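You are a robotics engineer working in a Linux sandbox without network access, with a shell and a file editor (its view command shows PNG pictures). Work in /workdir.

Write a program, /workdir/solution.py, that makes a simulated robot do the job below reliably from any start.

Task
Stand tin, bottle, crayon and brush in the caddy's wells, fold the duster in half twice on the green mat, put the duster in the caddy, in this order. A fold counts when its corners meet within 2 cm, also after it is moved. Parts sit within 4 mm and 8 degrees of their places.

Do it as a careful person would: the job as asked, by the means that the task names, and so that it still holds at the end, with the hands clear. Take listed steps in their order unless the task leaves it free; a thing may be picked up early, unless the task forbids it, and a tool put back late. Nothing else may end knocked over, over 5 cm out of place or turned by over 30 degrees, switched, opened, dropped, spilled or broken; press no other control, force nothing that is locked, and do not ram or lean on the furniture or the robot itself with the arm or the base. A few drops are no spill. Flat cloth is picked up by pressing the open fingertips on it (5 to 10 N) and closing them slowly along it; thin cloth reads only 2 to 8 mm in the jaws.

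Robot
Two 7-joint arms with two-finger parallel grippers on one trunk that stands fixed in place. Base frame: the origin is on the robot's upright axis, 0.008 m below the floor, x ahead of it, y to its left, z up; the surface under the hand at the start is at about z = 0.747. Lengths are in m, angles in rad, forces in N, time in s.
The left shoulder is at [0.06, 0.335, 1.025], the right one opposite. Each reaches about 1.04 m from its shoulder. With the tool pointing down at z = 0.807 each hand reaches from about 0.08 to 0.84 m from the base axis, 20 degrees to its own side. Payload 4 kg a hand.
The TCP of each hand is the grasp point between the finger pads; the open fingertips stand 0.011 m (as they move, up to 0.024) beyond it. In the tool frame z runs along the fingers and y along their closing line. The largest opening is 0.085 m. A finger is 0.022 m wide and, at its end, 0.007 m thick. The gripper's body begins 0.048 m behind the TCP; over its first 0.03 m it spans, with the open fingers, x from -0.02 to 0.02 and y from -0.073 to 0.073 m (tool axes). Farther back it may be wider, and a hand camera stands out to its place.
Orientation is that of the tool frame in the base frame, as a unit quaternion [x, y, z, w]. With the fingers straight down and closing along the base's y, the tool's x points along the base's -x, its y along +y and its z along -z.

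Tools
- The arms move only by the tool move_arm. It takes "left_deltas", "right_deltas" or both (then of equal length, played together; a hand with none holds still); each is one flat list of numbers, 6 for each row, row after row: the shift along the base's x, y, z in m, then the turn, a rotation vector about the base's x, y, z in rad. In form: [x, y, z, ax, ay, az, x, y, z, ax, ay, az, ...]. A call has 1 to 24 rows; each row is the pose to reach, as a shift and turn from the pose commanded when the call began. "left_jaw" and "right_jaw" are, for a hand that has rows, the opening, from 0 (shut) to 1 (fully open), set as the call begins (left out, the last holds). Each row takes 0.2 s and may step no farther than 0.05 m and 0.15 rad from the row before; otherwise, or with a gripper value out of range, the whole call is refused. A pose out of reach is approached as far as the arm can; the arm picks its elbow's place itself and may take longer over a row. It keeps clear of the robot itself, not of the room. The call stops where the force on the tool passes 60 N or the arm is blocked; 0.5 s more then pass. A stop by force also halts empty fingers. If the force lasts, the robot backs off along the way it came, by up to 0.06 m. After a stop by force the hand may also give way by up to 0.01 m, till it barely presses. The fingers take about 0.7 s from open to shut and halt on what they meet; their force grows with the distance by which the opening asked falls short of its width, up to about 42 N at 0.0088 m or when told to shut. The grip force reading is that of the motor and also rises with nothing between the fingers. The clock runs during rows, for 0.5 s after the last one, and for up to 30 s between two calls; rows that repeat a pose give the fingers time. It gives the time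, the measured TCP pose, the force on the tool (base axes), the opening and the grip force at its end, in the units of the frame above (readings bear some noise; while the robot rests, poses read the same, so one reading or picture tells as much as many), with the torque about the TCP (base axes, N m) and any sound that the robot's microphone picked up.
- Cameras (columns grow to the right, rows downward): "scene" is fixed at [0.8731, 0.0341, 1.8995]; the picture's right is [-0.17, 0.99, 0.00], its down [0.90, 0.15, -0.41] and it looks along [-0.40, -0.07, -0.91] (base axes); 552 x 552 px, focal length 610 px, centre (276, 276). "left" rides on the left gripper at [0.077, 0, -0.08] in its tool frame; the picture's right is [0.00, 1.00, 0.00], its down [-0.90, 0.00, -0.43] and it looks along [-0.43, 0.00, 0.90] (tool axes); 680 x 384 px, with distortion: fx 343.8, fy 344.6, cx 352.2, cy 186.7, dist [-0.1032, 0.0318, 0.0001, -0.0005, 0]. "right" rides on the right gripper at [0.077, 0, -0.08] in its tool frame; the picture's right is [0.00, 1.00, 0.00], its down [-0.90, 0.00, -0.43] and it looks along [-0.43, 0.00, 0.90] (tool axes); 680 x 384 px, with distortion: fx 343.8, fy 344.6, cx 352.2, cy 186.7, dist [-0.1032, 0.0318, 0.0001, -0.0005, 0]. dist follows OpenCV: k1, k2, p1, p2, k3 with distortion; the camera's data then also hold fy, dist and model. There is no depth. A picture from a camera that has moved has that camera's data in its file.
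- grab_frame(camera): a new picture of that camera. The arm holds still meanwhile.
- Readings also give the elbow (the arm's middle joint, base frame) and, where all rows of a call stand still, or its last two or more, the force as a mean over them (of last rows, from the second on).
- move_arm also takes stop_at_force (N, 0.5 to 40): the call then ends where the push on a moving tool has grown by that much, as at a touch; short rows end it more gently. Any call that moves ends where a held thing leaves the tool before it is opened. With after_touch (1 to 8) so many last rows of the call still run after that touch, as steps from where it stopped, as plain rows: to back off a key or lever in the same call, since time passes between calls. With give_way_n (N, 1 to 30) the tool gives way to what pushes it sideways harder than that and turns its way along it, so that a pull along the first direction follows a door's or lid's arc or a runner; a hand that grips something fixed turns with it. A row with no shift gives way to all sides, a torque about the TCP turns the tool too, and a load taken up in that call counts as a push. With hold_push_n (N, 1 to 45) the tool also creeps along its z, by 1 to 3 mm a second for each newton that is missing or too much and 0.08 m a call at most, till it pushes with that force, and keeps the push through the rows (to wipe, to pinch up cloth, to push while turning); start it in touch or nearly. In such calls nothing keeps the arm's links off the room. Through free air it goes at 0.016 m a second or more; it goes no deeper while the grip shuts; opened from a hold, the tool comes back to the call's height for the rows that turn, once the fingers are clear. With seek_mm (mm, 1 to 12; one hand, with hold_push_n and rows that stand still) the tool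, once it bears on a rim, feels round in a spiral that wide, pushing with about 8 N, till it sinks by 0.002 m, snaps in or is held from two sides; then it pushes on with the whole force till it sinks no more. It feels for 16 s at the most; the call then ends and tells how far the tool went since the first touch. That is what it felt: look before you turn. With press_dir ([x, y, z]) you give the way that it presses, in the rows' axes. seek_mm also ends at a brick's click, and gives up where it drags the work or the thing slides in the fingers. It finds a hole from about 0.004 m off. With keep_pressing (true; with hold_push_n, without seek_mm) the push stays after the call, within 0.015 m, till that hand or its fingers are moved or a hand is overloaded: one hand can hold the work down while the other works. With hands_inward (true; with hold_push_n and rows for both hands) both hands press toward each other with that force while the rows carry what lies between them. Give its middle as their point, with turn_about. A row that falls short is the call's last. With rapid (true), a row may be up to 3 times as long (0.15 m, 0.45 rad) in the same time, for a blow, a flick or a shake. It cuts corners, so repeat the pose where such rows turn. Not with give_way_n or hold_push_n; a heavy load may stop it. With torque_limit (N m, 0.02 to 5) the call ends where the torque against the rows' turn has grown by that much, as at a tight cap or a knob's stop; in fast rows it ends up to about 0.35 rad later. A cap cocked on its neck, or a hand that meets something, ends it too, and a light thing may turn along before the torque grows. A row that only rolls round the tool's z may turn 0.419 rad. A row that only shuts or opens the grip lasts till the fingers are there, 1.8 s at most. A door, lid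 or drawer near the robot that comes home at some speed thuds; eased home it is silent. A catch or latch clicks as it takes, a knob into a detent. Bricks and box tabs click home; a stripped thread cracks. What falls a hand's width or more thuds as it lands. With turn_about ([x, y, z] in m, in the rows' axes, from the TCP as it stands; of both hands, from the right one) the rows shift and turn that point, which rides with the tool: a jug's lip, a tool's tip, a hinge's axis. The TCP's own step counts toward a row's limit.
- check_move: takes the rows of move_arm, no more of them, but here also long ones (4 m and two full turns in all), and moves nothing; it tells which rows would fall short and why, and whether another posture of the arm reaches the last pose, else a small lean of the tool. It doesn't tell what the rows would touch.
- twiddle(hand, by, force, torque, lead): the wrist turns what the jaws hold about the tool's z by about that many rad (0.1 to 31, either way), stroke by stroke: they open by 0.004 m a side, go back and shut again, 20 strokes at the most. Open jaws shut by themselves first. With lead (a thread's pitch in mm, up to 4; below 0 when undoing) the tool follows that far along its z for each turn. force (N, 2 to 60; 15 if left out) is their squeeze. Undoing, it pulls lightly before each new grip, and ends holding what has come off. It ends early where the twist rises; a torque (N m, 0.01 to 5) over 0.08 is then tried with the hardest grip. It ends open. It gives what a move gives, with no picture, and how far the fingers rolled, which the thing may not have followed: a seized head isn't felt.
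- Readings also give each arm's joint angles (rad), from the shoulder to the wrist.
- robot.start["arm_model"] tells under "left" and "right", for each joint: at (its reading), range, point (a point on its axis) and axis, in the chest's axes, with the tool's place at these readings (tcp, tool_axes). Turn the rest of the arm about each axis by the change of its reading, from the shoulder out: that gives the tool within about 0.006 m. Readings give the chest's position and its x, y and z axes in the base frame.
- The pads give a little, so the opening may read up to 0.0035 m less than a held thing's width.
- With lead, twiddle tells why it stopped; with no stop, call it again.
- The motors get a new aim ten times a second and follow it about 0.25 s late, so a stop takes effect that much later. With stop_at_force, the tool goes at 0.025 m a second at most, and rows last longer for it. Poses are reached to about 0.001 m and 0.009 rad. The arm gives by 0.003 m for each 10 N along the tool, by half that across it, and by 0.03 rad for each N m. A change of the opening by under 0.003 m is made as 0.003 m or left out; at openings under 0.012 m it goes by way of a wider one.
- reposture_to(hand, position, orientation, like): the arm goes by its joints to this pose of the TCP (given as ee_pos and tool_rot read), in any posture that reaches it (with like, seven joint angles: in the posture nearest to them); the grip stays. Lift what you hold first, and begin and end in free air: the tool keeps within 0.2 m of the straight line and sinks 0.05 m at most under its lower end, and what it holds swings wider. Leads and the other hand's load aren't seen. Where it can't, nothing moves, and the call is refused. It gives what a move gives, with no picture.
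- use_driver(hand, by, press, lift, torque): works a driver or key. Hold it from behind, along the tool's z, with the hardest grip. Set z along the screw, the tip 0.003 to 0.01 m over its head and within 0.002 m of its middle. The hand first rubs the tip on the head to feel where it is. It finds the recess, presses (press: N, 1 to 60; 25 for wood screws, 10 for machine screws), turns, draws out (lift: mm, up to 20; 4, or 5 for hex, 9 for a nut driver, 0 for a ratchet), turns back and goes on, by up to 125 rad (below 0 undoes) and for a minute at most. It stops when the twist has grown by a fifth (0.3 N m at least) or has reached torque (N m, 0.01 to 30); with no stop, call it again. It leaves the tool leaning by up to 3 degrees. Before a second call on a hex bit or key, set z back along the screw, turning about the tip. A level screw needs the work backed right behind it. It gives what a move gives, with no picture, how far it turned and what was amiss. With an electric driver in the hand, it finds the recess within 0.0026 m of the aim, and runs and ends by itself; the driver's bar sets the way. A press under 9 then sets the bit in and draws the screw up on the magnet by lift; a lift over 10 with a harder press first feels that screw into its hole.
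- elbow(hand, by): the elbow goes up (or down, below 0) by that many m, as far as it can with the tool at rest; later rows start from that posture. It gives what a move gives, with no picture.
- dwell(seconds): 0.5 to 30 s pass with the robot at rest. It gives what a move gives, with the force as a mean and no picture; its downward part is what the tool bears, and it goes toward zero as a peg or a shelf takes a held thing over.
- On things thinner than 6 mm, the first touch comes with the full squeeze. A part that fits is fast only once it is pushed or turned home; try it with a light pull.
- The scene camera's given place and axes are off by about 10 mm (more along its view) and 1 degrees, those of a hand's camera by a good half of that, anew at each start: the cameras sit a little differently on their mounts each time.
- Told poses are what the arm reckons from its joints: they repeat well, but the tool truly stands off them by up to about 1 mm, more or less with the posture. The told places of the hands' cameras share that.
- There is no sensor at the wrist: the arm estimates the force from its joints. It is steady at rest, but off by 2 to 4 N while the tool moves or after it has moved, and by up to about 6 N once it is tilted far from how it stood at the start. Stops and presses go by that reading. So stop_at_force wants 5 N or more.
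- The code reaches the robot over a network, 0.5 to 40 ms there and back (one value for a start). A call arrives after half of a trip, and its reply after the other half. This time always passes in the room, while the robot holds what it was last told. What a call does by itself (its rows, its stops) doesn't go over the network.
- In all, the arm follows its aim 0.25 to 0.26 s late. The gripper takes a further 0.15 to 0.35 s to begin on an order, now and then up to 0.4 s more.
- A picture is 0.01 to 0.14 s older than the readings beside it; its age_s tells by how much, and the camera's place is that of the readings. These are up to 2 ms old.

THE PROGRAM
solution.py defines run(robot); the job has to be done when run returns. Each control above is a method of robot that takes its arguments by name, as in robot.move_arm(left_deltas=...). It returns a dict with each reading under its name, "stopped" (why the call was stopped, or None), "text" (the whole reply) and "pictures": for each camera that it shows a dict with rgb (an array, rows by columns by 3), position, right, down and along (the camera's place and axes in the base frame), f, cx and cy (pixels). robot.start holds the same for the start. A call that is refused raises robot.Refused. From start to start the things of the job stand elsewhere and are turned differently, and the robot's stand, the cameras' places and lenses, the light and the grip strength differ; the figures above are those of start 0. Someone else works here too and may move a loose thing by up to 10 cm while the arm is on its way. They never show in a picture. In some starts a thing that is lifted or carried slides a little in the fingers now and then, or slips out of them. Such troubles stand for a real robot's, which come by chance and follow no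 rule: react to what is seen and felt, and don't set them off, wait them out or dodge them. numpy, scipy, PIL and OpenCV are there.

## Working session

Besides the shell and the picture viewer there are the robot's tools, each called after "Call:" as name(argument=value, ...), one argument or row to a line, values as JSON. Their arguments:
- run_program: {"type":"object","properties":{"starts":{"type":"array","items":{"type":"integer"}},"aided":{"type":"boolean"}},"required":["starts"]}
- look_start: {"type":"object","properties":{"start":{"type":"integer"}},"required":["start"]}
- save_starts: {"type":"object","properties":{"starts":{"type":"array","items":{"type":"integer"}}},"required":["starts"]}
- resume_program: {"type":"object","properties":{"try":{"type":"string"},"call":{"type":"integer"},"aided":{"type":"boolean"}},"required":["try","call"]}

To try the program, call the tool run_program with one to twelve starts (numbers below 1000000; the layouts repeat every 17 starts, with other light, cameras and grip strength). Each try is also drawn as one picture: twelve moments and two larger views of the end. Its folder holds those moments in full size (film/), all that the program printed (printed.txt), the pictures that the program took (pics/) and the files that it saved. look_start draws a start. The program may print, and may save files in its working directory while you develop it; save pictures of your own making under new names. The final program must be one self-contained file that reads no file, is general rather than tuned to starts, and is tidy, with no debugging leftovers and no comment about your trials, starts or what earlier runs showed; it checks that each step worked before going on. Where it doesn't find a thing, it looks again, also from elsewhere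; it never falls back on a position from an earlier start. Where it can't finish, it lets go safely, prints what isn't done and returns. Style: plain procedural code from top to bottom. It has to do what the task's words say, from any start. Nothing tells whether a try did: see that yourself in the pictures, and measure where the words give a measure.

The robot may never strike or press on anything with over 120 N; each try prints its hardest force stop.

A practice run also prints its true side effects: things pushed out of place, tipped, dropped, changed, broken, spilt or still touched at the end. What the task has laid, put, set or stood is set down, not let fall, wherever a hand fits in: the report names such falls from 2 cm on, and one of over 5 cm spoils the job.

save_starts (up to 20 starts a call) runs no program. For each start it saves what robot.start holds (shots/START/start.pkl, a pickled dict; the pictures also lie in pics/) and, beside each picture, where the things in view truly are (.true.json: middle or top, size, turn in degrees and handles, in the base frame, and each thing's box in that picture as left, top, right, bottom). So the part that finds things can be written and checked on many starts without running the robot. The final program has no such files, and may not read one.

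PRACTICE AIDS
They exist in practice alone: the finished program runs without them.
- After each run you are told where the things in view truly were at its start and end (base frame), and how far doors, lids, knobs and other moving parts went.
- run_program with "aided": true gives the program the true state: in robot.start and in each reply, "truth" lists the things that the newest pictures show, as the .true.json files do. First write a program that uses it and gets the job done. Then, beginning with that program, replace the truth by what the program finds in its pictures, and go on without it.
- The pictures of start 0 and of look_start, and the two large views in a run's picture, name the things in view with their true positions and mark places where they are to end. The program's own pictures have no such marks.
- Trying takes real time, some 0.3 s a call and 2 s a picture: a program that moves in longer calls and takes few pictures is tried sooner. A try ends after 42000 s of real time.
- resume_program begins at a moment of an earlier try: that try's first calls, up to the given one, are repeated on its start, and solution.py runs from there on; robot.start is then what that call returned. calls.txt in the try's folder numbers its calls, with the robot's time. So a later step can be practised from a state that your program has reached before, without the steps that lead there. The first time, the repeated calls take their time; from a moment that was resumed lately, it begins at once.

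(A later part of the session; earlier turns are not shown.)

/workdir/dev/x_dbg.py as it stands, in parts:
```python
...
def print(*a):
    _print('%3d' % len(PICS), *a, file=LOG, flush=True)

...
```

View /workdir/dev/t.png

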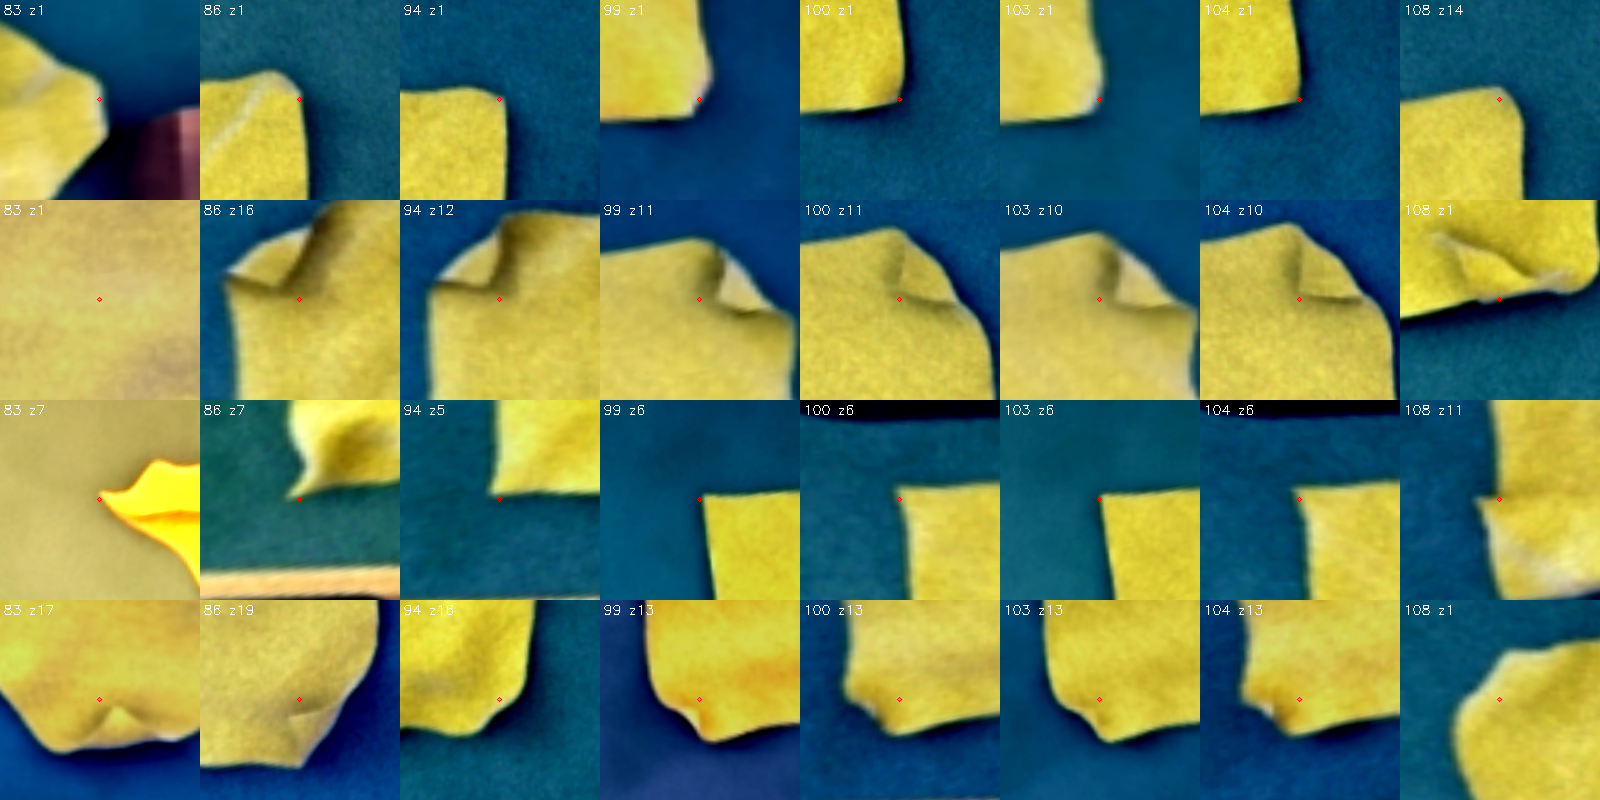

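```bash
cd /workdir; cat > dev/v2.py <<'P'
import sys,glob,re,numpy as np
def mx(l):
    c=np.array(eval(l[l.index('[['):])); d=np.linalg.norm(c[:,None]-c,axis=-1).max(); return '%d(%s)'%(d,','.join(map(str,np.ptp(c,axis=0))))
for R in sorted(glob.glob('/workdir/runs/%s*'%sys.argv[1])):
    on=False
    for l in open(R+'/log.txt'):
        if 'VARIANT' in l: on=True; o=[R[23:]+':'+l.split()[0],'/'.join(str(v) for k,v in eval(l[l.index('{'):]).items() if k!='bias')]
        elif not on: continue
        elif 'pinched' in l: o.append('p'+','.join('%d'%round(1e4*float(x)) for x in re.findall(r'\], ([0-9.]+)\)',l)))
        elif 'FOLD1' in l: o.append('F1 %s %s'%(re.search(r'\[[^]]*\]',l).group().replace('0.',''),sorted(eval(re.search(r'gaps (\[[^]]*\])',l).group(1)))[:2]))
        elif 'peek' in l: o.append('%s'%sorted(eval(re.search(r'gaps (\[[^]]*\])',l).group(1)))[:2])
        elif 'FOLD2' in l or 'STOWED' in l: o.append('%s %s a%s'%('F2' if 'FOLD2' in l else 'ST',re.search(r'\[[^]]*\]',l).group().replace('0.',''),re.search(r'area 0.(\S+)',l).group(1)))
        elif ' own [' in l: o.append(mx(l))
        elif 'SQUARED' in l or 'HELD' in l: o.append(l.split()[1][:2]+' '+mx(l))
        elif '!' in l: o.append(l.split()[1])
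        elif 'CYCLE' in l: on=False; print(' '.join(o),'<%d>'%l.count('True'))
P
python3 dev/v2.py 051; tail -30 runs/051_start111/log.txt | cut -c1-150; grep -h -B1 '!stop' runs/051_start104/log.txt | grep -v 'left the tool' | grep '!stop' | cut -c1-260
```

```text
100:109 left/P44/T/0.014/0.028/N p15,15 F1 [159 323] [13, 13] !stop p24 p15 [15, 23] [9, 15] F2 [162 162] a257 21(9,20,10) p33 SQ 29(12,16,24) !stop p40 HE 33(19,2,27) ST [155 158] a217 44(16,44,1) <3>
101:102 right/T/T/0.022/0.016/ p20,20 F1 [157 321] [8, 11] !stop p24 p27 [28, 45] [16, 29] F2 [147 162] a229 36(28,24,14) !stop p27 HE 253(228,111,28) ST [257 155] a241 263(236,124,7) <2>
101:159 right/P22/N/0.022/0.016/ p20,20 F1 [158 317] [3, 4] !stop p32 !stop p96 [15, 42] [14, 39] F2 [172 162] a250 40(19,40,15) p27 HE 299(260,167,27) ST [314 156] a367 295(268,161,18) <2>
102:69 right/N/P22/0.014/0.028/P22 p20,20 F1 [162 324] [4, 35] !stop p32 p24 [5, 47] [5, 27] F2 [163 163] a259 19(12,15,12) p32 SQ 33(12,10,31) p32 HE 32(6,3,32) ST [147 159] a195 30(5,9,30) <3>
102:141 right/P22/N/0.022/0.028/N p16,16 F1 [161 325] [8, 11] p32 !stop p24 [3, 20] [3, 41] F2 [164 162] a249 26(22,25,1) p32 SQ 24(18,19,13) p40 HE 27(24,3,12) ST [158 156] a191 32(31,13,10) <3>
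103:59 right/T/T/0.014/0.016/ p20,20 F1 [16  321] [3, 4] p20 p24 [4, 30] [4, 29] F2 [163 171] a256 44(15,44,4) p24 HE 43(35,0,35) ST [144 162] a208 48(46,15,6) <3>
104:90 right/P22/T/0.022/0.028/ p20,20 F1 [158 316] [3, 11] p37 p37 [9, 22] [10, 33] F2 [171 163] a250 38(23,34,10) p27 HE 20(20,2,4) ST [147 164] a220 38(27,27,4) <3>
105:112 right/P22/T/0.022/0.016/ p19,19 F1 [157 322] [7, 10] p30 p22 [16, 27] [15, 35] F2 [16  159] a247 26(17,24,9) !stop p22 HE 33(21,26,15) ST [148 162] a206 53(21,49,6) <3>
106:49 right/N/P44/0.022/0.028/N p21,21 F1 [161 317] [3, 5] !stop p29 !stop !stop p32 [2, 15] [1, 29] F2 [16  165] a251 28(25,24,1) p25 SQ 27(17,21,5) !short p32 HE 26(24,1,10) ST [147 134] a165 31(25,19,8) <3>
106:103 right/N/T/0.014/0.028/ p21,21 F1 [159 318] [8, 14] !stop p29 !stop p15 [5, 34] [5, 40] F2 [165 17 ] a258 41(16,40,7) <2>
107:53 right/P22/P22/0.014/0.016/N p16,16 F1 [161 32 ] [5, 7] !stop p28 !stop p16 [9, 21] [9, 26] F2 [163 162] a249 26(13,23,8) p32 SQ 14(13,8,6) !stop p28 HE 13(13,2,7) ST [155 146] a201 15(11,10,7) <3>
107:138 left/N/P22/0.014/0.028/N p16,16 F1 [161 323] [11, 13] !stop p21 p21 [8, 46] [8, 35] F2 [172 163] a258 39(21,38,3) p21 SQ 31(19,25,9) p32 HE 29(27,1,12) ST [154 149] a207 30(29,12,10) <3>
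109:68 left/N/T/0.022/0.028/ p20,20 F1 [159 32 ] [2, 5] !stop p24 !stop p20 [12, 22] [13, 29] F2 [167 161] a252 26(11,26,7) p36 HE 26(25,2,23) ST [153 169] a235 41(36,41,8) <3>
109:143 left/T/P44/0.022/0.028/ p20,20 F1 [159 318] [5, 16] p24 !stop p88 [2, 37] [2, 62] F2 [186 16 ] a257 62(26,62,6) <1>
 46    spot [0.14 0.01 0.06 0.08 0.01 0.01 0.01 0.01] [0.]
 49    spot [0.12 0.11 0.04 0.11 0.02 0.01 0.02 0.11] [0.]
 50    spot [0.04 0.04 0.02 0.   0.01 0.01 0.01 0.01] [0.]
 51    spot [0.04 0.01 0.02 0.01 0.01 0.01 0.   0.02] [0.]
 52    spot [0.01 0.01 0.01 0.02 0.02 0.02 0.02 0.01] [0.]
 53    spot [0.   0.   0.   0.   0.01 0.01 0.   0.  ] [0.]
 54    spot [0.01 0.   0.   0.   0.01 0.   0.   0.  ] [0.]
 57    spot [0.01 0.04 0.07 0.02 0.02 0.04 0.02 0.04] [0.]
 58    spot [0.04 0.01 0.01 0.05 0.02 0.02 0.01 0.02] [0.]
 59    spot [0.01 0.01 0.02 0.   0.02 0.   0.04 0.02] [0.]
 60    spot [0.01 0.02 0.01 0.03 0.01 0.01 0.01 0.  ] [0.]
 61    spot [0.15 0.01 0.02 0.04 0.   0.   0.   0.  ] [0.]
 62    spot [0.   0.   0.   0.   0.   0.01 0.01 0.  ] [0.]
 65    spot [0.07 0.01 0.01 0.04 0.07 0.08 0.01 0.02] [0.]
 66    spot [0.05 0.09 0.06 0.06 0.07 0.08 0.02 0.02] [0.]
 67    spot [0.09 0.07 0.01 0.02 0.02 0.01 0.03 0.02] [0.]
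 68    spot [0.06 0.08 0.15 0.05 0.02 0.04 0.07 0.03] [0.]
 69    spot [0.05 0.02 0.01 0.02 0.05 0.02 0.03 0.01] [0.]
 70    spot [0.17 0.03 0.03 0.03 0.07 0.07 0.07 0.04] [0.]
Traceback (most recent call last):
  File "solution.py", line 1871, in run
    stand_thing(name)
    ~~~~~~~~~~~^^^^^^
  File "solution.py", line 1111, in stand_thing
    pose = S["poses"][name] = locate_thing(name)
                              ~~~~~~~~~~~~^^^^^^
  File "solution.py", line 954, in locate_thing
    raise RuntimeError(f"the {name} was not found")
RuntimeError: the brush was not found
 70 FAILED the brush was not found
202   !stop 2459.6 left [0.4042, 0.1189, 1.0367] F [-3.2, -1.1, 1.5] w 0.002 gf 22.7 q [0.2, 0.3, -0.5, 1.6, 0.1, 1.3, -0.8] ['right hand out of reach, approached as far as the arm can: row 11 (row 11: the arm would meet the other arm; short by 0.011 m and 0.0
202   !stop 2459.6 right [0.5688, 0.1576, 1.0324] F [-0.6, -1.2, 2.7] w 0.0099 gf 21.4 q [0.5, 1.0, -0.9, 0.5, 0.7, 1.6, -0.7] ['right hand out of reach, approached as far as the arm can: row 11 (row 11: the arm would meet the other arm; short by 0.011 m and 0
```

```bash
cd /workdir && ls dev && wc -l dev/*.py && cat dev/a_motion.py dev/f_cloth.py
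```

```text
a_motion.py
b_vision.py
c_things.py
cal.pkl
chk.py
d_stand.py
e1.py
e2.py
e3.py
e_sight.py
f1.py
f_cloth.py
g_spread.py
h_fold.py
held.pkl
l.sh
last.sh
m0.png
m1.png
m2.png
meas.py
mk.sh
mont.py
off.py
old_f_spread.txt
r.sh
rp
rp.py
s.py
sub.py
t.png
t1.py
t2.py
t3.py
t4.py
t5.py
t6.py
t7.py
t8.py
t9.py
tile.py
v.sh
v2.py
w.sh
x_dbg.py
y1.py
y2.py
y3.py
y4.py
y5.py
y6.py
y7.py
z_run.py
zoom.py
   267 dev/a_motion.py
   279 dev/b_vision.py
   188 dev/c_things.py
    13 dev/chk.py
   401 dev/d_stand.py
    33 dev/e1.py
    19 dev/e2.py
    26 dev/e3.py
   115 dev/e_sight.py
    19 dev/f1.py
   156 dev/f_cloth.py
   237 dev/g_spread.py
   136 dev/h_fold.py
    16 dev/meas.py
     7 dev/mont.py
    20 dev/off.py
     8 dev/rp.py
    14 dev/s.py
     7 dev/sub.py
    30 dev/t1.py
    35 dev/t2.py
    13 dev/t3.py
    20 dev/t4.py
     5 dev/t5.py
    51 dev/t6.py
    16 dev/t7.py
    18 dev/t8.py
    19 dev/t9.py
    11 dev/tile.py
    16 dev/v2.py
    78 dev/x_dbg.py
    42 dev/y1.py
    15 dev/y2.py
    25 dev/y3.py
    35 dev/y4.py
    35 dev/y5.py
    34 dev/y6.py
    38 dev/y7.py
    23 dev/z_run.py
    14 dev/zoom.py
  2534 total
import cv2
import numpy as np
from scipy import ndimage
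from scipy.optimize import least_squares
from scipy.spatial.transform import Rotation

HANDS = ("left", "right")
SHOULDER = {"left": np.array([0.06, 0.335, 1.025]), "right": np.array([0.06, -0.335, 1.025])}
SENSE = {"left": -1.0, "right": 1.0}
UP = np.array([0.0, 0.0, 1.0])
JAW = 0.085
UPPER_ARM, FOREARM, WRIST_BACK = 0.4208, 0.3143, 0.3095

TABLE_GUESS = 0.745
MAT_HALF = np.array([0.338, 0.42])
CADDY_HALF = np.array([0.114, 0.147])
CADDY_TOP, WELL_FLOOR, TRAY_FLOOR = 0.026, 0.012, 0.005
TRAY, TRAY_HALF = np.array([0.0, -0.033, 0.0]), 0.108
WELL_ROW = 0.114
SIDE = 0.314
PINCH = 0.044
PRESS = dict(hold_push_n=7, press_dir=[0, 0, -1])

# well: its place along the caddy's row; rim: that well's outline; core: half the rectangle that the
# profile is swept round; profile: (height, radius, colour of the band that begins there), from the foot up.
THINGS = {
    "tin": dict(well=-0.0797, rim=(0, 0, 0.025), core=(0, 0), profile=[
        (0, 0.0224, "metal"), (0.003, 0.0241, "yellow"), (0.0178, 0.0239, "metal"), (0.0285, 0.0238, "metal")]),
    "bottle": dict(well=-0.0177, rim=(0, 0, 0.018), core=(0, 0), profile=[
        (0, 0.0168, "brown"), (0.0174, 0.0173, "white"), (0.0438, 0.0172, "brown"), (0.052, 0.0166, "brown"),
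        (0.062, 0.0075, "brown"), (0.066, 0.010, "black"), (0.078, 0.010, "grey")]),
    "crayon": dict(well=0.0343, rim=(0, 0, 0.010), core=(0, 0), profile=[
        (0, 0.009, "orange"), (0.0169, 0.0093, "white"), (0.0414, 0.0092, "orange"), (0.057, 0.009, "orange"), (0.066, 0.0036, "orange")]),
    "brush": dict(well=0.0903, rim=(0.013, 0.026, 0), core=(0.022, 0.009), profile=[
        (0, 0.0006, "black"), (0.0173, 0.003, "tan"), (0.032, 0.003, "tan")]),
}

S = {}


def unit(v):
    v = np.asarray(v, float)
    return v / (np.linalg.norm(v, axis=-1, keepdims=True) + 1e-12)


def heading(angle):
    return np.array([np.cos(angle), np.sin(angle), 0.0])


def bearing(v):
    return float(np.arctan2(v[1], v[0]))


def wrap(angle, period=2 * np.pi):
    return (angle + period / 2) % period - period / 2


def turn(vector):
    return Rotation.from_rotvec(vector).as_matrix()


def at_height(point, height):
    return np.array([point[0], point[1], S["table"] + height])


def tool_axes(yaw, lean=0.0, roll=0.0):
    """Tool pointing down with its camera on the side `yaw`; `lean` swings the fingertips to that side."""
    return turn([0, 0, yaw]) @ turn([0, -lean, 0]) @ turn([roll, 0, 0]) @ np.diag([1.0, -1.0, -1.0])


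def tip_reach(width):
    """How far the fingertips stand beyond the TCP at this opening."""
    return np.sqrt(0.0575 ** 2 - (width / 2 - 0.0055) ** 2) - 0.033


def tool_pose(hand):
    return np.array(S["now"][hand + "_ee_pos"]), Rotation.from_quat(S["now"][hand + "_tool_rot"]).as_matrix()


def opening(hand):
    return S["now"][hand + "_gripper_width"]


def split_turn(axes):
    """The yaw of the tool and the swing that takes it out of the vertical."""
    swing = np.cross(-UP, axes[:, 2])
    swing = unit(swing) * np.arctan2(np.linalg.norm(swing), -axes[2, 2])
    return bearing(turn(-swing) @ axes[:, 0]), swing


def wrist_yaw(hand):
    """The tool's yaw, counted on through the turns that the last joint has made."""
    yaw = split_turn(tool_pose(hand)[1])[0]
    joints = S["now"][hand + "_joint angles"]
    rough = bearing(tool_pose(hand)[0] - SHOULDER[hand]) + SENSE[hand] * (joints[6] + 0.25)
    return rough + wrap(yaw - rough)


def is_at(hand, place, axes):
    now, held = tool_pose(hand)
    return np.linalg.norm(now - place) < 0.008 and np.abs(held - axes).max() < 0.05


def waymarks(hand, path):
    """The hand's pose and those of the path as (x, y, z, yaw, swing), the yaw taking the way round that the wrist allows."""
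    place, axes = tool_pose(hand)
    marks = [np.r_[place, wrist_yaw(hand), split_turn(axes)[1]]]
    for place, axes in path:
        yaw, swing = split_turn(axes)
        middle = bearing(place - SHOULDER[hand]) + SENSE[hand] * 0.25
        change = wrap(yaw - marks[-1][3])
        marks.append(np.r_[place, marks[-1][3] + change if abs(change) < 0.3 else middle + wrap(yaw - middle), swing])
    return marks


def pose_at(mark):
    return mark[:3], turn(mark[4:]) @ tool_axes(mark[3])


def move(speed=0.2, jaws=None, wait=0, **named):
    """Take each named hand through its list of (position, axes); other names go to move_arm as they are.

    Tells whether the hands got there."""
    paths = {hand: named.pop(hand) for hand in HANDS if hand in named}
    begin = {hand: tool_pose(hand) for hand in paths}
    keys = {hand: waymarks(hand, path) for hand, path in paths.items()}
    rows = {hand: [] for hand in paths}
    for leg in range(len(next(iter(paths.values())))):
        steps = {hand: keys[hand][leg + 1] - keys[hand][leg] for hand in paths}
        count = max(max(np.linalg.norm(d[:3]) / (0.2 * speed), (abs(d[3]) + np.linalg.norm(d[4:])) / 0.14) for d in steps.values())
        count = max(1, int(np.ceil(count)))
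        for hand in paths:
            rows[hand] += [keys[hand][leg] + steps[hand] * i / count for i in range(1, count + 1)]
    for hand in paths:
        rows[hand] += [keys[hand][-1]] * wait
        rows[hand] = [pose_at(mark) for mark in rows[hand]]
    for first in range(0, len(rows[hand]), 24):
        call = dict(named)
        for hand in paths:
            part = rows[hand][first:first + 24]
            call[hand + "_deltas"] = [float(v) for place, axes in part for v in
                                      np.r_[place - begin[hand][0], Rotation.from_matrix(axes @ begin[hand][1].T).as_rotvec()]]
            begin[hand] = part[-1]
            if jaws and hand in jaws:
                call[hand + "_jaw"] = float(np.clip(jaws[hand] / JAW, 0, 1))
        S["now"] = S["robot"].move_arm(**call)
        trace(paths)  # DBG
        pressing = "hold_push_n" in named
        if S["now"]["stopped"] or not (pressing or all(is_at(hand, *begin[hand]) for hand in paths)):
            [say('  !stop' if S["now"]["stopped"] else '  !short %s' % begin[hand][0].round(3), hand) for hand in paths if (sys._getframe(1).f_code.co_name != 'pinch' if not S["now"]["stopped"] else 'as was asked' not in S["now"]["stopped"])]  # DBG
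            return False
    return True


def go(hand, place, axes, width=None, **options):
    return move(jaws=None if width is None else {hand: width}, **{hand: [(place, axes)]}, **options)


def shift(hand, by, **options):
    place, axes = tool_pose(hand)
    return go(hand, place + by, axes, **options)


def set_jaw(hand, width, wait=4, **options):
    return shift(hand, 0.0, width=width, wait=wait, **options)


def arm_angles(hand, place, axes):
    """The elbow's bend and the wrist's roll, bend and twist at this tool pose, with the elbow up."""
    to_wrist = place - WRIST_BACK * axes[:, 2] - SHOULDER[hand]
    length, out = np.linalg.norm(to_wrist), bearing(to_wrist)
    elbow = np.arccos(np.clip((length ** 2 - UPPER_ARM ** 2 - FOREARM ** 2) / (2 * UPPER_ARM * FOREARM), -1, 1))
    slope = np.arcsin(to_wrist[2] / length) - np.arcsin(UPPER_ARM * np.sin(elbow) / length)
    forearm, side = np.cos(slope) * heading(out) + np.sin(slope) * UP, heading(out + np.pi / 2)
    hinge = unit(np.cross(forearm, axes[:, 2]))
    return (elbow, np.arctan2(np.cross(side, hinge) @ forearm, side @ hinge), np.arccos(forearm @ axes[:, 2]),
            np.arctan2(axes[:, 0] @ hinge, axes[:, 0] @ np.cross(axes[:, 2], hinge)))


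def in_reach(hand, place, axes):
    """Whether the arm gets there with its elbow bent and its wrist bent down, off the stops."""
    elbow, roll, bend, _ = arm_angles(hand, place, axes)
    return 0.47 < elbow < 2.3 and abs(roll) < 1.7 and 0.25 < bend < 1.8


def outward(hand, place, lean):
    """The swing that leans the fingertips away from this hand's shoulder."""
    return turn(lean * np.cross(heading(bearing(place - SHOULDER[hand])), UP))


def reaching(hand, place, axes):
    """These axes, leaned outward or inward as little as lets the arm reach the place."""
    leaned = [outward(hand, place, lean) @ axes for lean in sorted(np.arange(-8, 18) * 0.05, key=abs)]
    return next((each for each in leaned if in_reach(hand, place, each)), axes)


def viewpoint(hand, target, distance, yaw=None, lean=0.0):
    """A tool pose from which the hand's camera sees the target clear of the fingers."""
    yaw = bearing(target - SHOULDER[hand]) if yaw is None else yaw
    for more in sorted(np.arange(-6, 18) * 0.05, key=lambda each: abs(each - lean) + (each > 0.84)):
        axes = outward(hand, target, more) @ tool_axes(yaw)
        place = target - axes @ (np.array([0.077, 0, -0.08]) + distance * unit([-0.33, 0, 0.944]))
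        place[2] = max(place[2], S["table"] + 0.135)
        if in_reach(hand, place, axes):
            break
    return place, axes


def is_cramped(hand):
    """Whether the arm has drifted into a posture with its elbow down or its wrist bent over."""
    joints = S["now"][hand + "_joint angles"]
    return joints[5] < 0.1 or max(abs(joints[2]), abs(joints[4])) > 1.9


def reposture(hand, place, axes):
    """Go to a pose by the joints, into the posture with the elbow up and the wrist bent down."""
    out = bearing(place - SHOULDER[hand])
    like = [SENSE[hand] * out, 0.8, 0.0, 1.2, 0.0, 1.1, SENSE[hand] * wrap(split_turn(axes)[0] - out) - 0.25]
    try:
        S["now"] = S["robot"].reposture_to(hand=hand, position=place.tolist(), like=like,
                                           orientation=Rotation.from_matrix(axes).as_quat().tolist())
        say('  !reposture', hand)  # DBG
    except S["robot"].Refused:
        pass


def travel(hand, place, axes, width=None):
    """Take an empty hand to a pose by a way over all that stands on the mat."""
    now, held = tool_pose(hand)
    clear = S["table"] + 0.135
    if now[2] < clear - 0.005:
        go(hand, at_height(now, 0.135), held)
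    over = np.array([place[0], place[1], max(place[2], clear)])
    if is_cramped(hand) or not go(hand, over, axes, width, speed=0.24, wait=1) and not S["now"]["stopped"]:
        reposture(hand, over + 0.04 * UP, axes)
        return go(hand, place, axes, width, wait=1)
    return is_at(hand, place, axes) or go(hand, place, axes, wait=1)


def travel_both(poses, width):
    """Take both empty hands to their poses at once, so that neither stands in the other's way."""
    low = {hand: [(at_height(tool_pose(hand)[0], 0.135), tool_pose(hand)[1])] for hand in HANDS if tool_pose(hand)[0][2] < S["table"] + 0.13}
    if low:
        move(**low)
    if any(map(is_cramped, HANDS)) or not move(speed=0.24, jaws={hand: width for hand in HANDS}, wait=1, **{hand: [poses[hand]] for hand in HANDS}):
        park("left")
        for hand in HANDS[::-1]:
            travel(hand, *poses[hand], width)


def settle(hand, place, axes):
    """Bring the hand to a pose close by as exactly as it reads."""
    for _ in range(3):
        go(hand, place, axes, speed=0.08, wait=2)
        if np.linalg.norm((tool_pose(hand)[0] - place)[:2]) < 0.0004:
            break


def park(hand):
    """Put a hand out of the other's way."""
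    place, axes = at_height([0.30, -0.56 * SENSE[hand]], 0.32), tool_axes(0.0)
    if not is_at(hand, place, axes):
        travel(hand, place, axes, JAW)


def other_hand(hand):
    return HANDS[hand == "left"]


# ---------------------------------------------------------------- handling cloth

def tip_pose(spot, height, axes, width=0.0):
    """The tool pose whose fingertips are over the spot, their lowest edge at this height."""
    dip = np.abs(axes[2, :2]) @ [0.011, 0.007 + width / 2]
    return at_height(spot, height + dip) - tip_reach(width) * axes[:, 2], axes


def reaching_pose(hand, spot, height, axes):
    """As tip_pose with shut fingers, the tool leaning as far as the arm needs."""
    leaned = [outward(hand, spot, lean) @ axes for lean in sorted(np.arange(-10, 20) * 0.05, key=abs)]
    poses = [tip_pose(spot, height, each) for each in leaned]
    return next((pose for pose in poses if in_reach(hand, *pose) and in_reach(hand, pose[0] + 0.03 * UP, pose[1])), poses[0])


def standing(hands, by=0.0):
    return {hand: [(tool_pose(hand)[0] + by, tool_pose(hand)[1])] for hand in hands}


def hands_for(first, second):
    """The hands that reach these two places without crossing."""
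    return HANDS if bearing(first + [0.2, 0, 0]) > bearing(second + [0.2, 0, 0]) else HANDS[::-1]


def level_pose(hand, spot, height, yaw):
    """A tool pose with this yaw that has both fingertips equally high over the spot, or None."""
    poses = [tip_pose(spot, height, tool_axes(yaw, lean)) for lean in sorted(np.arange(-12, 13) * 0.05, key=abs)]
    return next((pose for pose in poses if in_reach(hand, *pose) and in_reach(hand, pose[0] + 0.04 * UP, pose[1])), None)


def pinch_axes(hand, spot, ridge, spin=0.0, width=PINCH, either_way=True):
    """Tool axes that pinch a ridge with this bearing at the spot, with wrist room to turn it by `spin`; or None."""
    points, choices = obstacles(None), []
    for yaw in [ridge, ridge + np.pi][:1 + either_way]:
        twist = wrap(yaw - bearing(spot - SHOULDER[hand]))
        twist = max(abs(twist), abs(twist + spin))
        pose = level_pose(hand, spot, 0.0, yaw)
        if pose and clearance(*pose, width, points) > 0.004:
            choices.append((0.1 * twist + 3 * max(twist - 2.2, 0) + 0.2 * SENSE[hand] * pose[1][1, 0], pose[1]))
    return min(choices, key=lambda choice: choice[0], default=(0, None))[1]


def fingertips(hand):
    place, axes = tool_pose(hand)
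    return place + tip_reach(0) * axes[:, 2]


def holds_cloth(hand):
    return 0.0012 < opening(hand) < 0.02


def pinch(grips, width=PINCH):
    """Press the open fingertips down at each hand's (spot, axes), close them along the cloth and lift a little.

    Tells whether the hands hold the cloth."""
    for height, speed in ((0.03, 0.15), (0.0045, 0.05)):
        if not move(speed=speed, jaws=dict.fromkeys(grips, width),
                    **{hand: [tip_pose(spot, height + 2 * ground(spot), axes, width)] for hand, (spot, axes) in grips.items()}):
            return False
    places = {hand: tool_pose(hand)[0] for hand in grips}
    for step in [width] + list(np.arange(width - 0.008, 0.012, -0.008)) * int(width > 0.06) + [0.0]:
        move(wait=5 if step in (width, 0.0) else 1, jaws=dict.fromkeys(grips, step), **dict(PRESS, hold_push_n=10 if width > 0.06 else 7),
             **{hand: [(np.r_[places[hand][:2], tool_pose(hand)[0][2]], grips[hand][1])] for hand in grips})
    move(speed=0.05, wait=1, **standing(grips, 0.018 * UP))
    print('   pinched', {hand: (grips[hand][0][:2].round(3).tolist(), opening(hand)) for hand in grips})  # DBG
    return all(map(holds_cloth, grips))


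def release(hands, stroke=np.zeros(3)):
    """Open the fingers a little, stroke the ridge that they held down along `stroke`, and lift them off the cloth."""
    move(jaws=dict.fromkeys(hands, 0.03), wait=4, **standing(hands))
    move(speed=0.08, **{hand: [reaching_pose(hand, fingertips(hand) + part * stroke, height, tool_axes(split_turn(tool_pose(hand)[1])[0]))
                               for part, height in ((0.3, 0.006), (1, 0.006), (1, 0.05))] for hand in hands})


def unpinch(hands, floor=0.0, mode='P44', out=None):
    """Press the pinched cloth down and open the fingers along it, which draws the pinched ridge flat."""
    press, width = mode[0] == 'P', PINCH if mode == 'P44' else 0.022
    poses = {hand: level_pose(hand, fingertips(hand), floor + 0.004 - 0.003 * (not press), split_turn(tool_pose(hand)[1])[0]) for hand in hands}
    if all(poses.values()) and move(speed=0.05, **{hand: [pose] for hand, pose in poses.items()}):
        if press:
            move(wait=3, **PRESS, **standing(hands))
        move(wait=4, jaws=dict.fromkeys(hands, width), **(PRESS if press else {}), **standing(hands))
        move(speed=0.1, **standing(hands, 0.04 * UP))
        if mode == 'T':
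            move(wait=3, jaws=dict.fromkeys(hands, 0.004), **standing(hands, -0.012 * out))
            move(speed=0.05, **standing(hands, -0.03 * UP))
            move(speed=0.04, **standing(hands, 0.02 * out - 0.008 * UP))
            move(wait=3, **PRESS, **standing(hands))
            move(speed=0.1, **standing(hands, 0.04 * UP))
            move(wait=1, jaws=dict.fromkeys(hands, 0.044), **standing(hands))
    else:
        release(hands)


def take_cloth(ridges, spin, width=PINCH, either_way=True):
    """Pinch up a ridge at each hand's (spot, bearing), with wrist room to turn it by `spin`. Tells whether the hands hold it."""
    grips = {hand: (spot, pinch_axes(hand, spot, ridge, spin, width, either_way)) for hand, (spot, ridge) in ridges.items()}
    if any(axes is None for _, axes in grips.values()):
        print('   no axes', ridges)  # DBG
        return False
    poses = {hand: reaching_pose(hand, spot, 0.11, axes) for hand, (spot, axes) in grips.items()}
    if len(poses) > 1:
        travel_both(poses, width)
    for hand, pose in poses.items():
        if not is_at(hand, *pose) and not travel(hand, *pose, width):
            return False
    return pinch(grips, width)


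def carry_cloth(hands, steps, slack=0.0, **options):
    """Carry the pinched cloth through steps of (middle of the grips, height, turn from now, swing). Tells whether the hands held.

    Hands that are close together lean apart."""
    middle = np.mean([fingertips(hand) for hand in hands], 0)
    paths = {hand: [] for hand in hands}
    for hand in hands:
        for centre, height, spin, swing in steps:
            arm = turn(spin * UP) @ (fingertips(hand) - middle) * [1, 1, 0]
            apart = 0.3 * (np.linalg.norm(arm) < 0.08) * np.cross(UP, unit(arm))
            axes = turn(swing + apart) @ tool_axes(split_turn(tool_pose(hand)[1])[0] + spin)
            paths[hand].append(reaching_pose(hand, centre + arm - slack / 2 * unit(arm), height, axes))
    return move(**paths, **options) and all(map(holds_cloth, hands))


def hang_up(hands, spin, place, height, slack=0.0):
    """Lift the pinched cloth to this height over the place, turning it by `spin`. Tells whether the hands held."""
    middle = np.mean([fingertips(hand) for hand in hands], 0)
    steps = [(middle + part * (place - middle), height, part * spin, 0.0) for part in np.linspace(0, 1, 5)]
    return carry_cloth(hands, steps, slack, speed=0.14, wait=4)


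def lay_out(hands, spin, end, direction, length, roll=0.0, floor=0.0, slack=0.0, over=0.0):
    """Lift the pinched cloth till this length of it hangs, turn it by `spin`, and draw it down along `direction`.

    The middle of the grips comes down at `end`, with the fingertips pointing back by `roll`. Tells whether they held."""
    drops = [(end - back * direction, floor + height, 0.0, rolled * roll * np.cross(UP, direction)) for back, height, rolled in (
        (length + 0.08, length + 0.025, 0), (length + 0.06, length + 0.005, 0), (length, length - 0.02, 0),
        (length / 2, length / 2, 0.5), (0.015, 0.025, 0.9), (0, 0.01, 1))]
    return hang_up(hands, spin, drops[0][0], drops[0][1] + over, slack) and carry_cloth(hands, drops, speed=0.1, wait=1)


def touch_pose(hand, spot, height):
    """The tool pose that has the shut fingertips at this height over the spot, with the camera on the hand's own side."""
    return reaching_pose(hand, spot, height, tool_axes(S["work"][2] - SENSE[hand] * np.pi / 2))


def drag(ways):
    """Press the shut fingertips on the cloth and draw it over the mat; `ways` has a start and an end for each hand."""
    starts = {hand: [touch_pose(hand, way[0], height) for height in (0.05, 0.02, 0.01, 0.004)] for hand, way in ways.items()}
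    if move(speed=0.15, jaws=dict.fromkeys(ways, 0.0), **starts):
        move(wait=3, **PRESS, **standing(ways))
        move(speed=0.06, **PRESS, **{hand: [touch_pose(hand, way[1], 0.0015)] for hand, way in ways.items()})
    move(speed=0.12, **standing(ways, 0.045 * UP))
```

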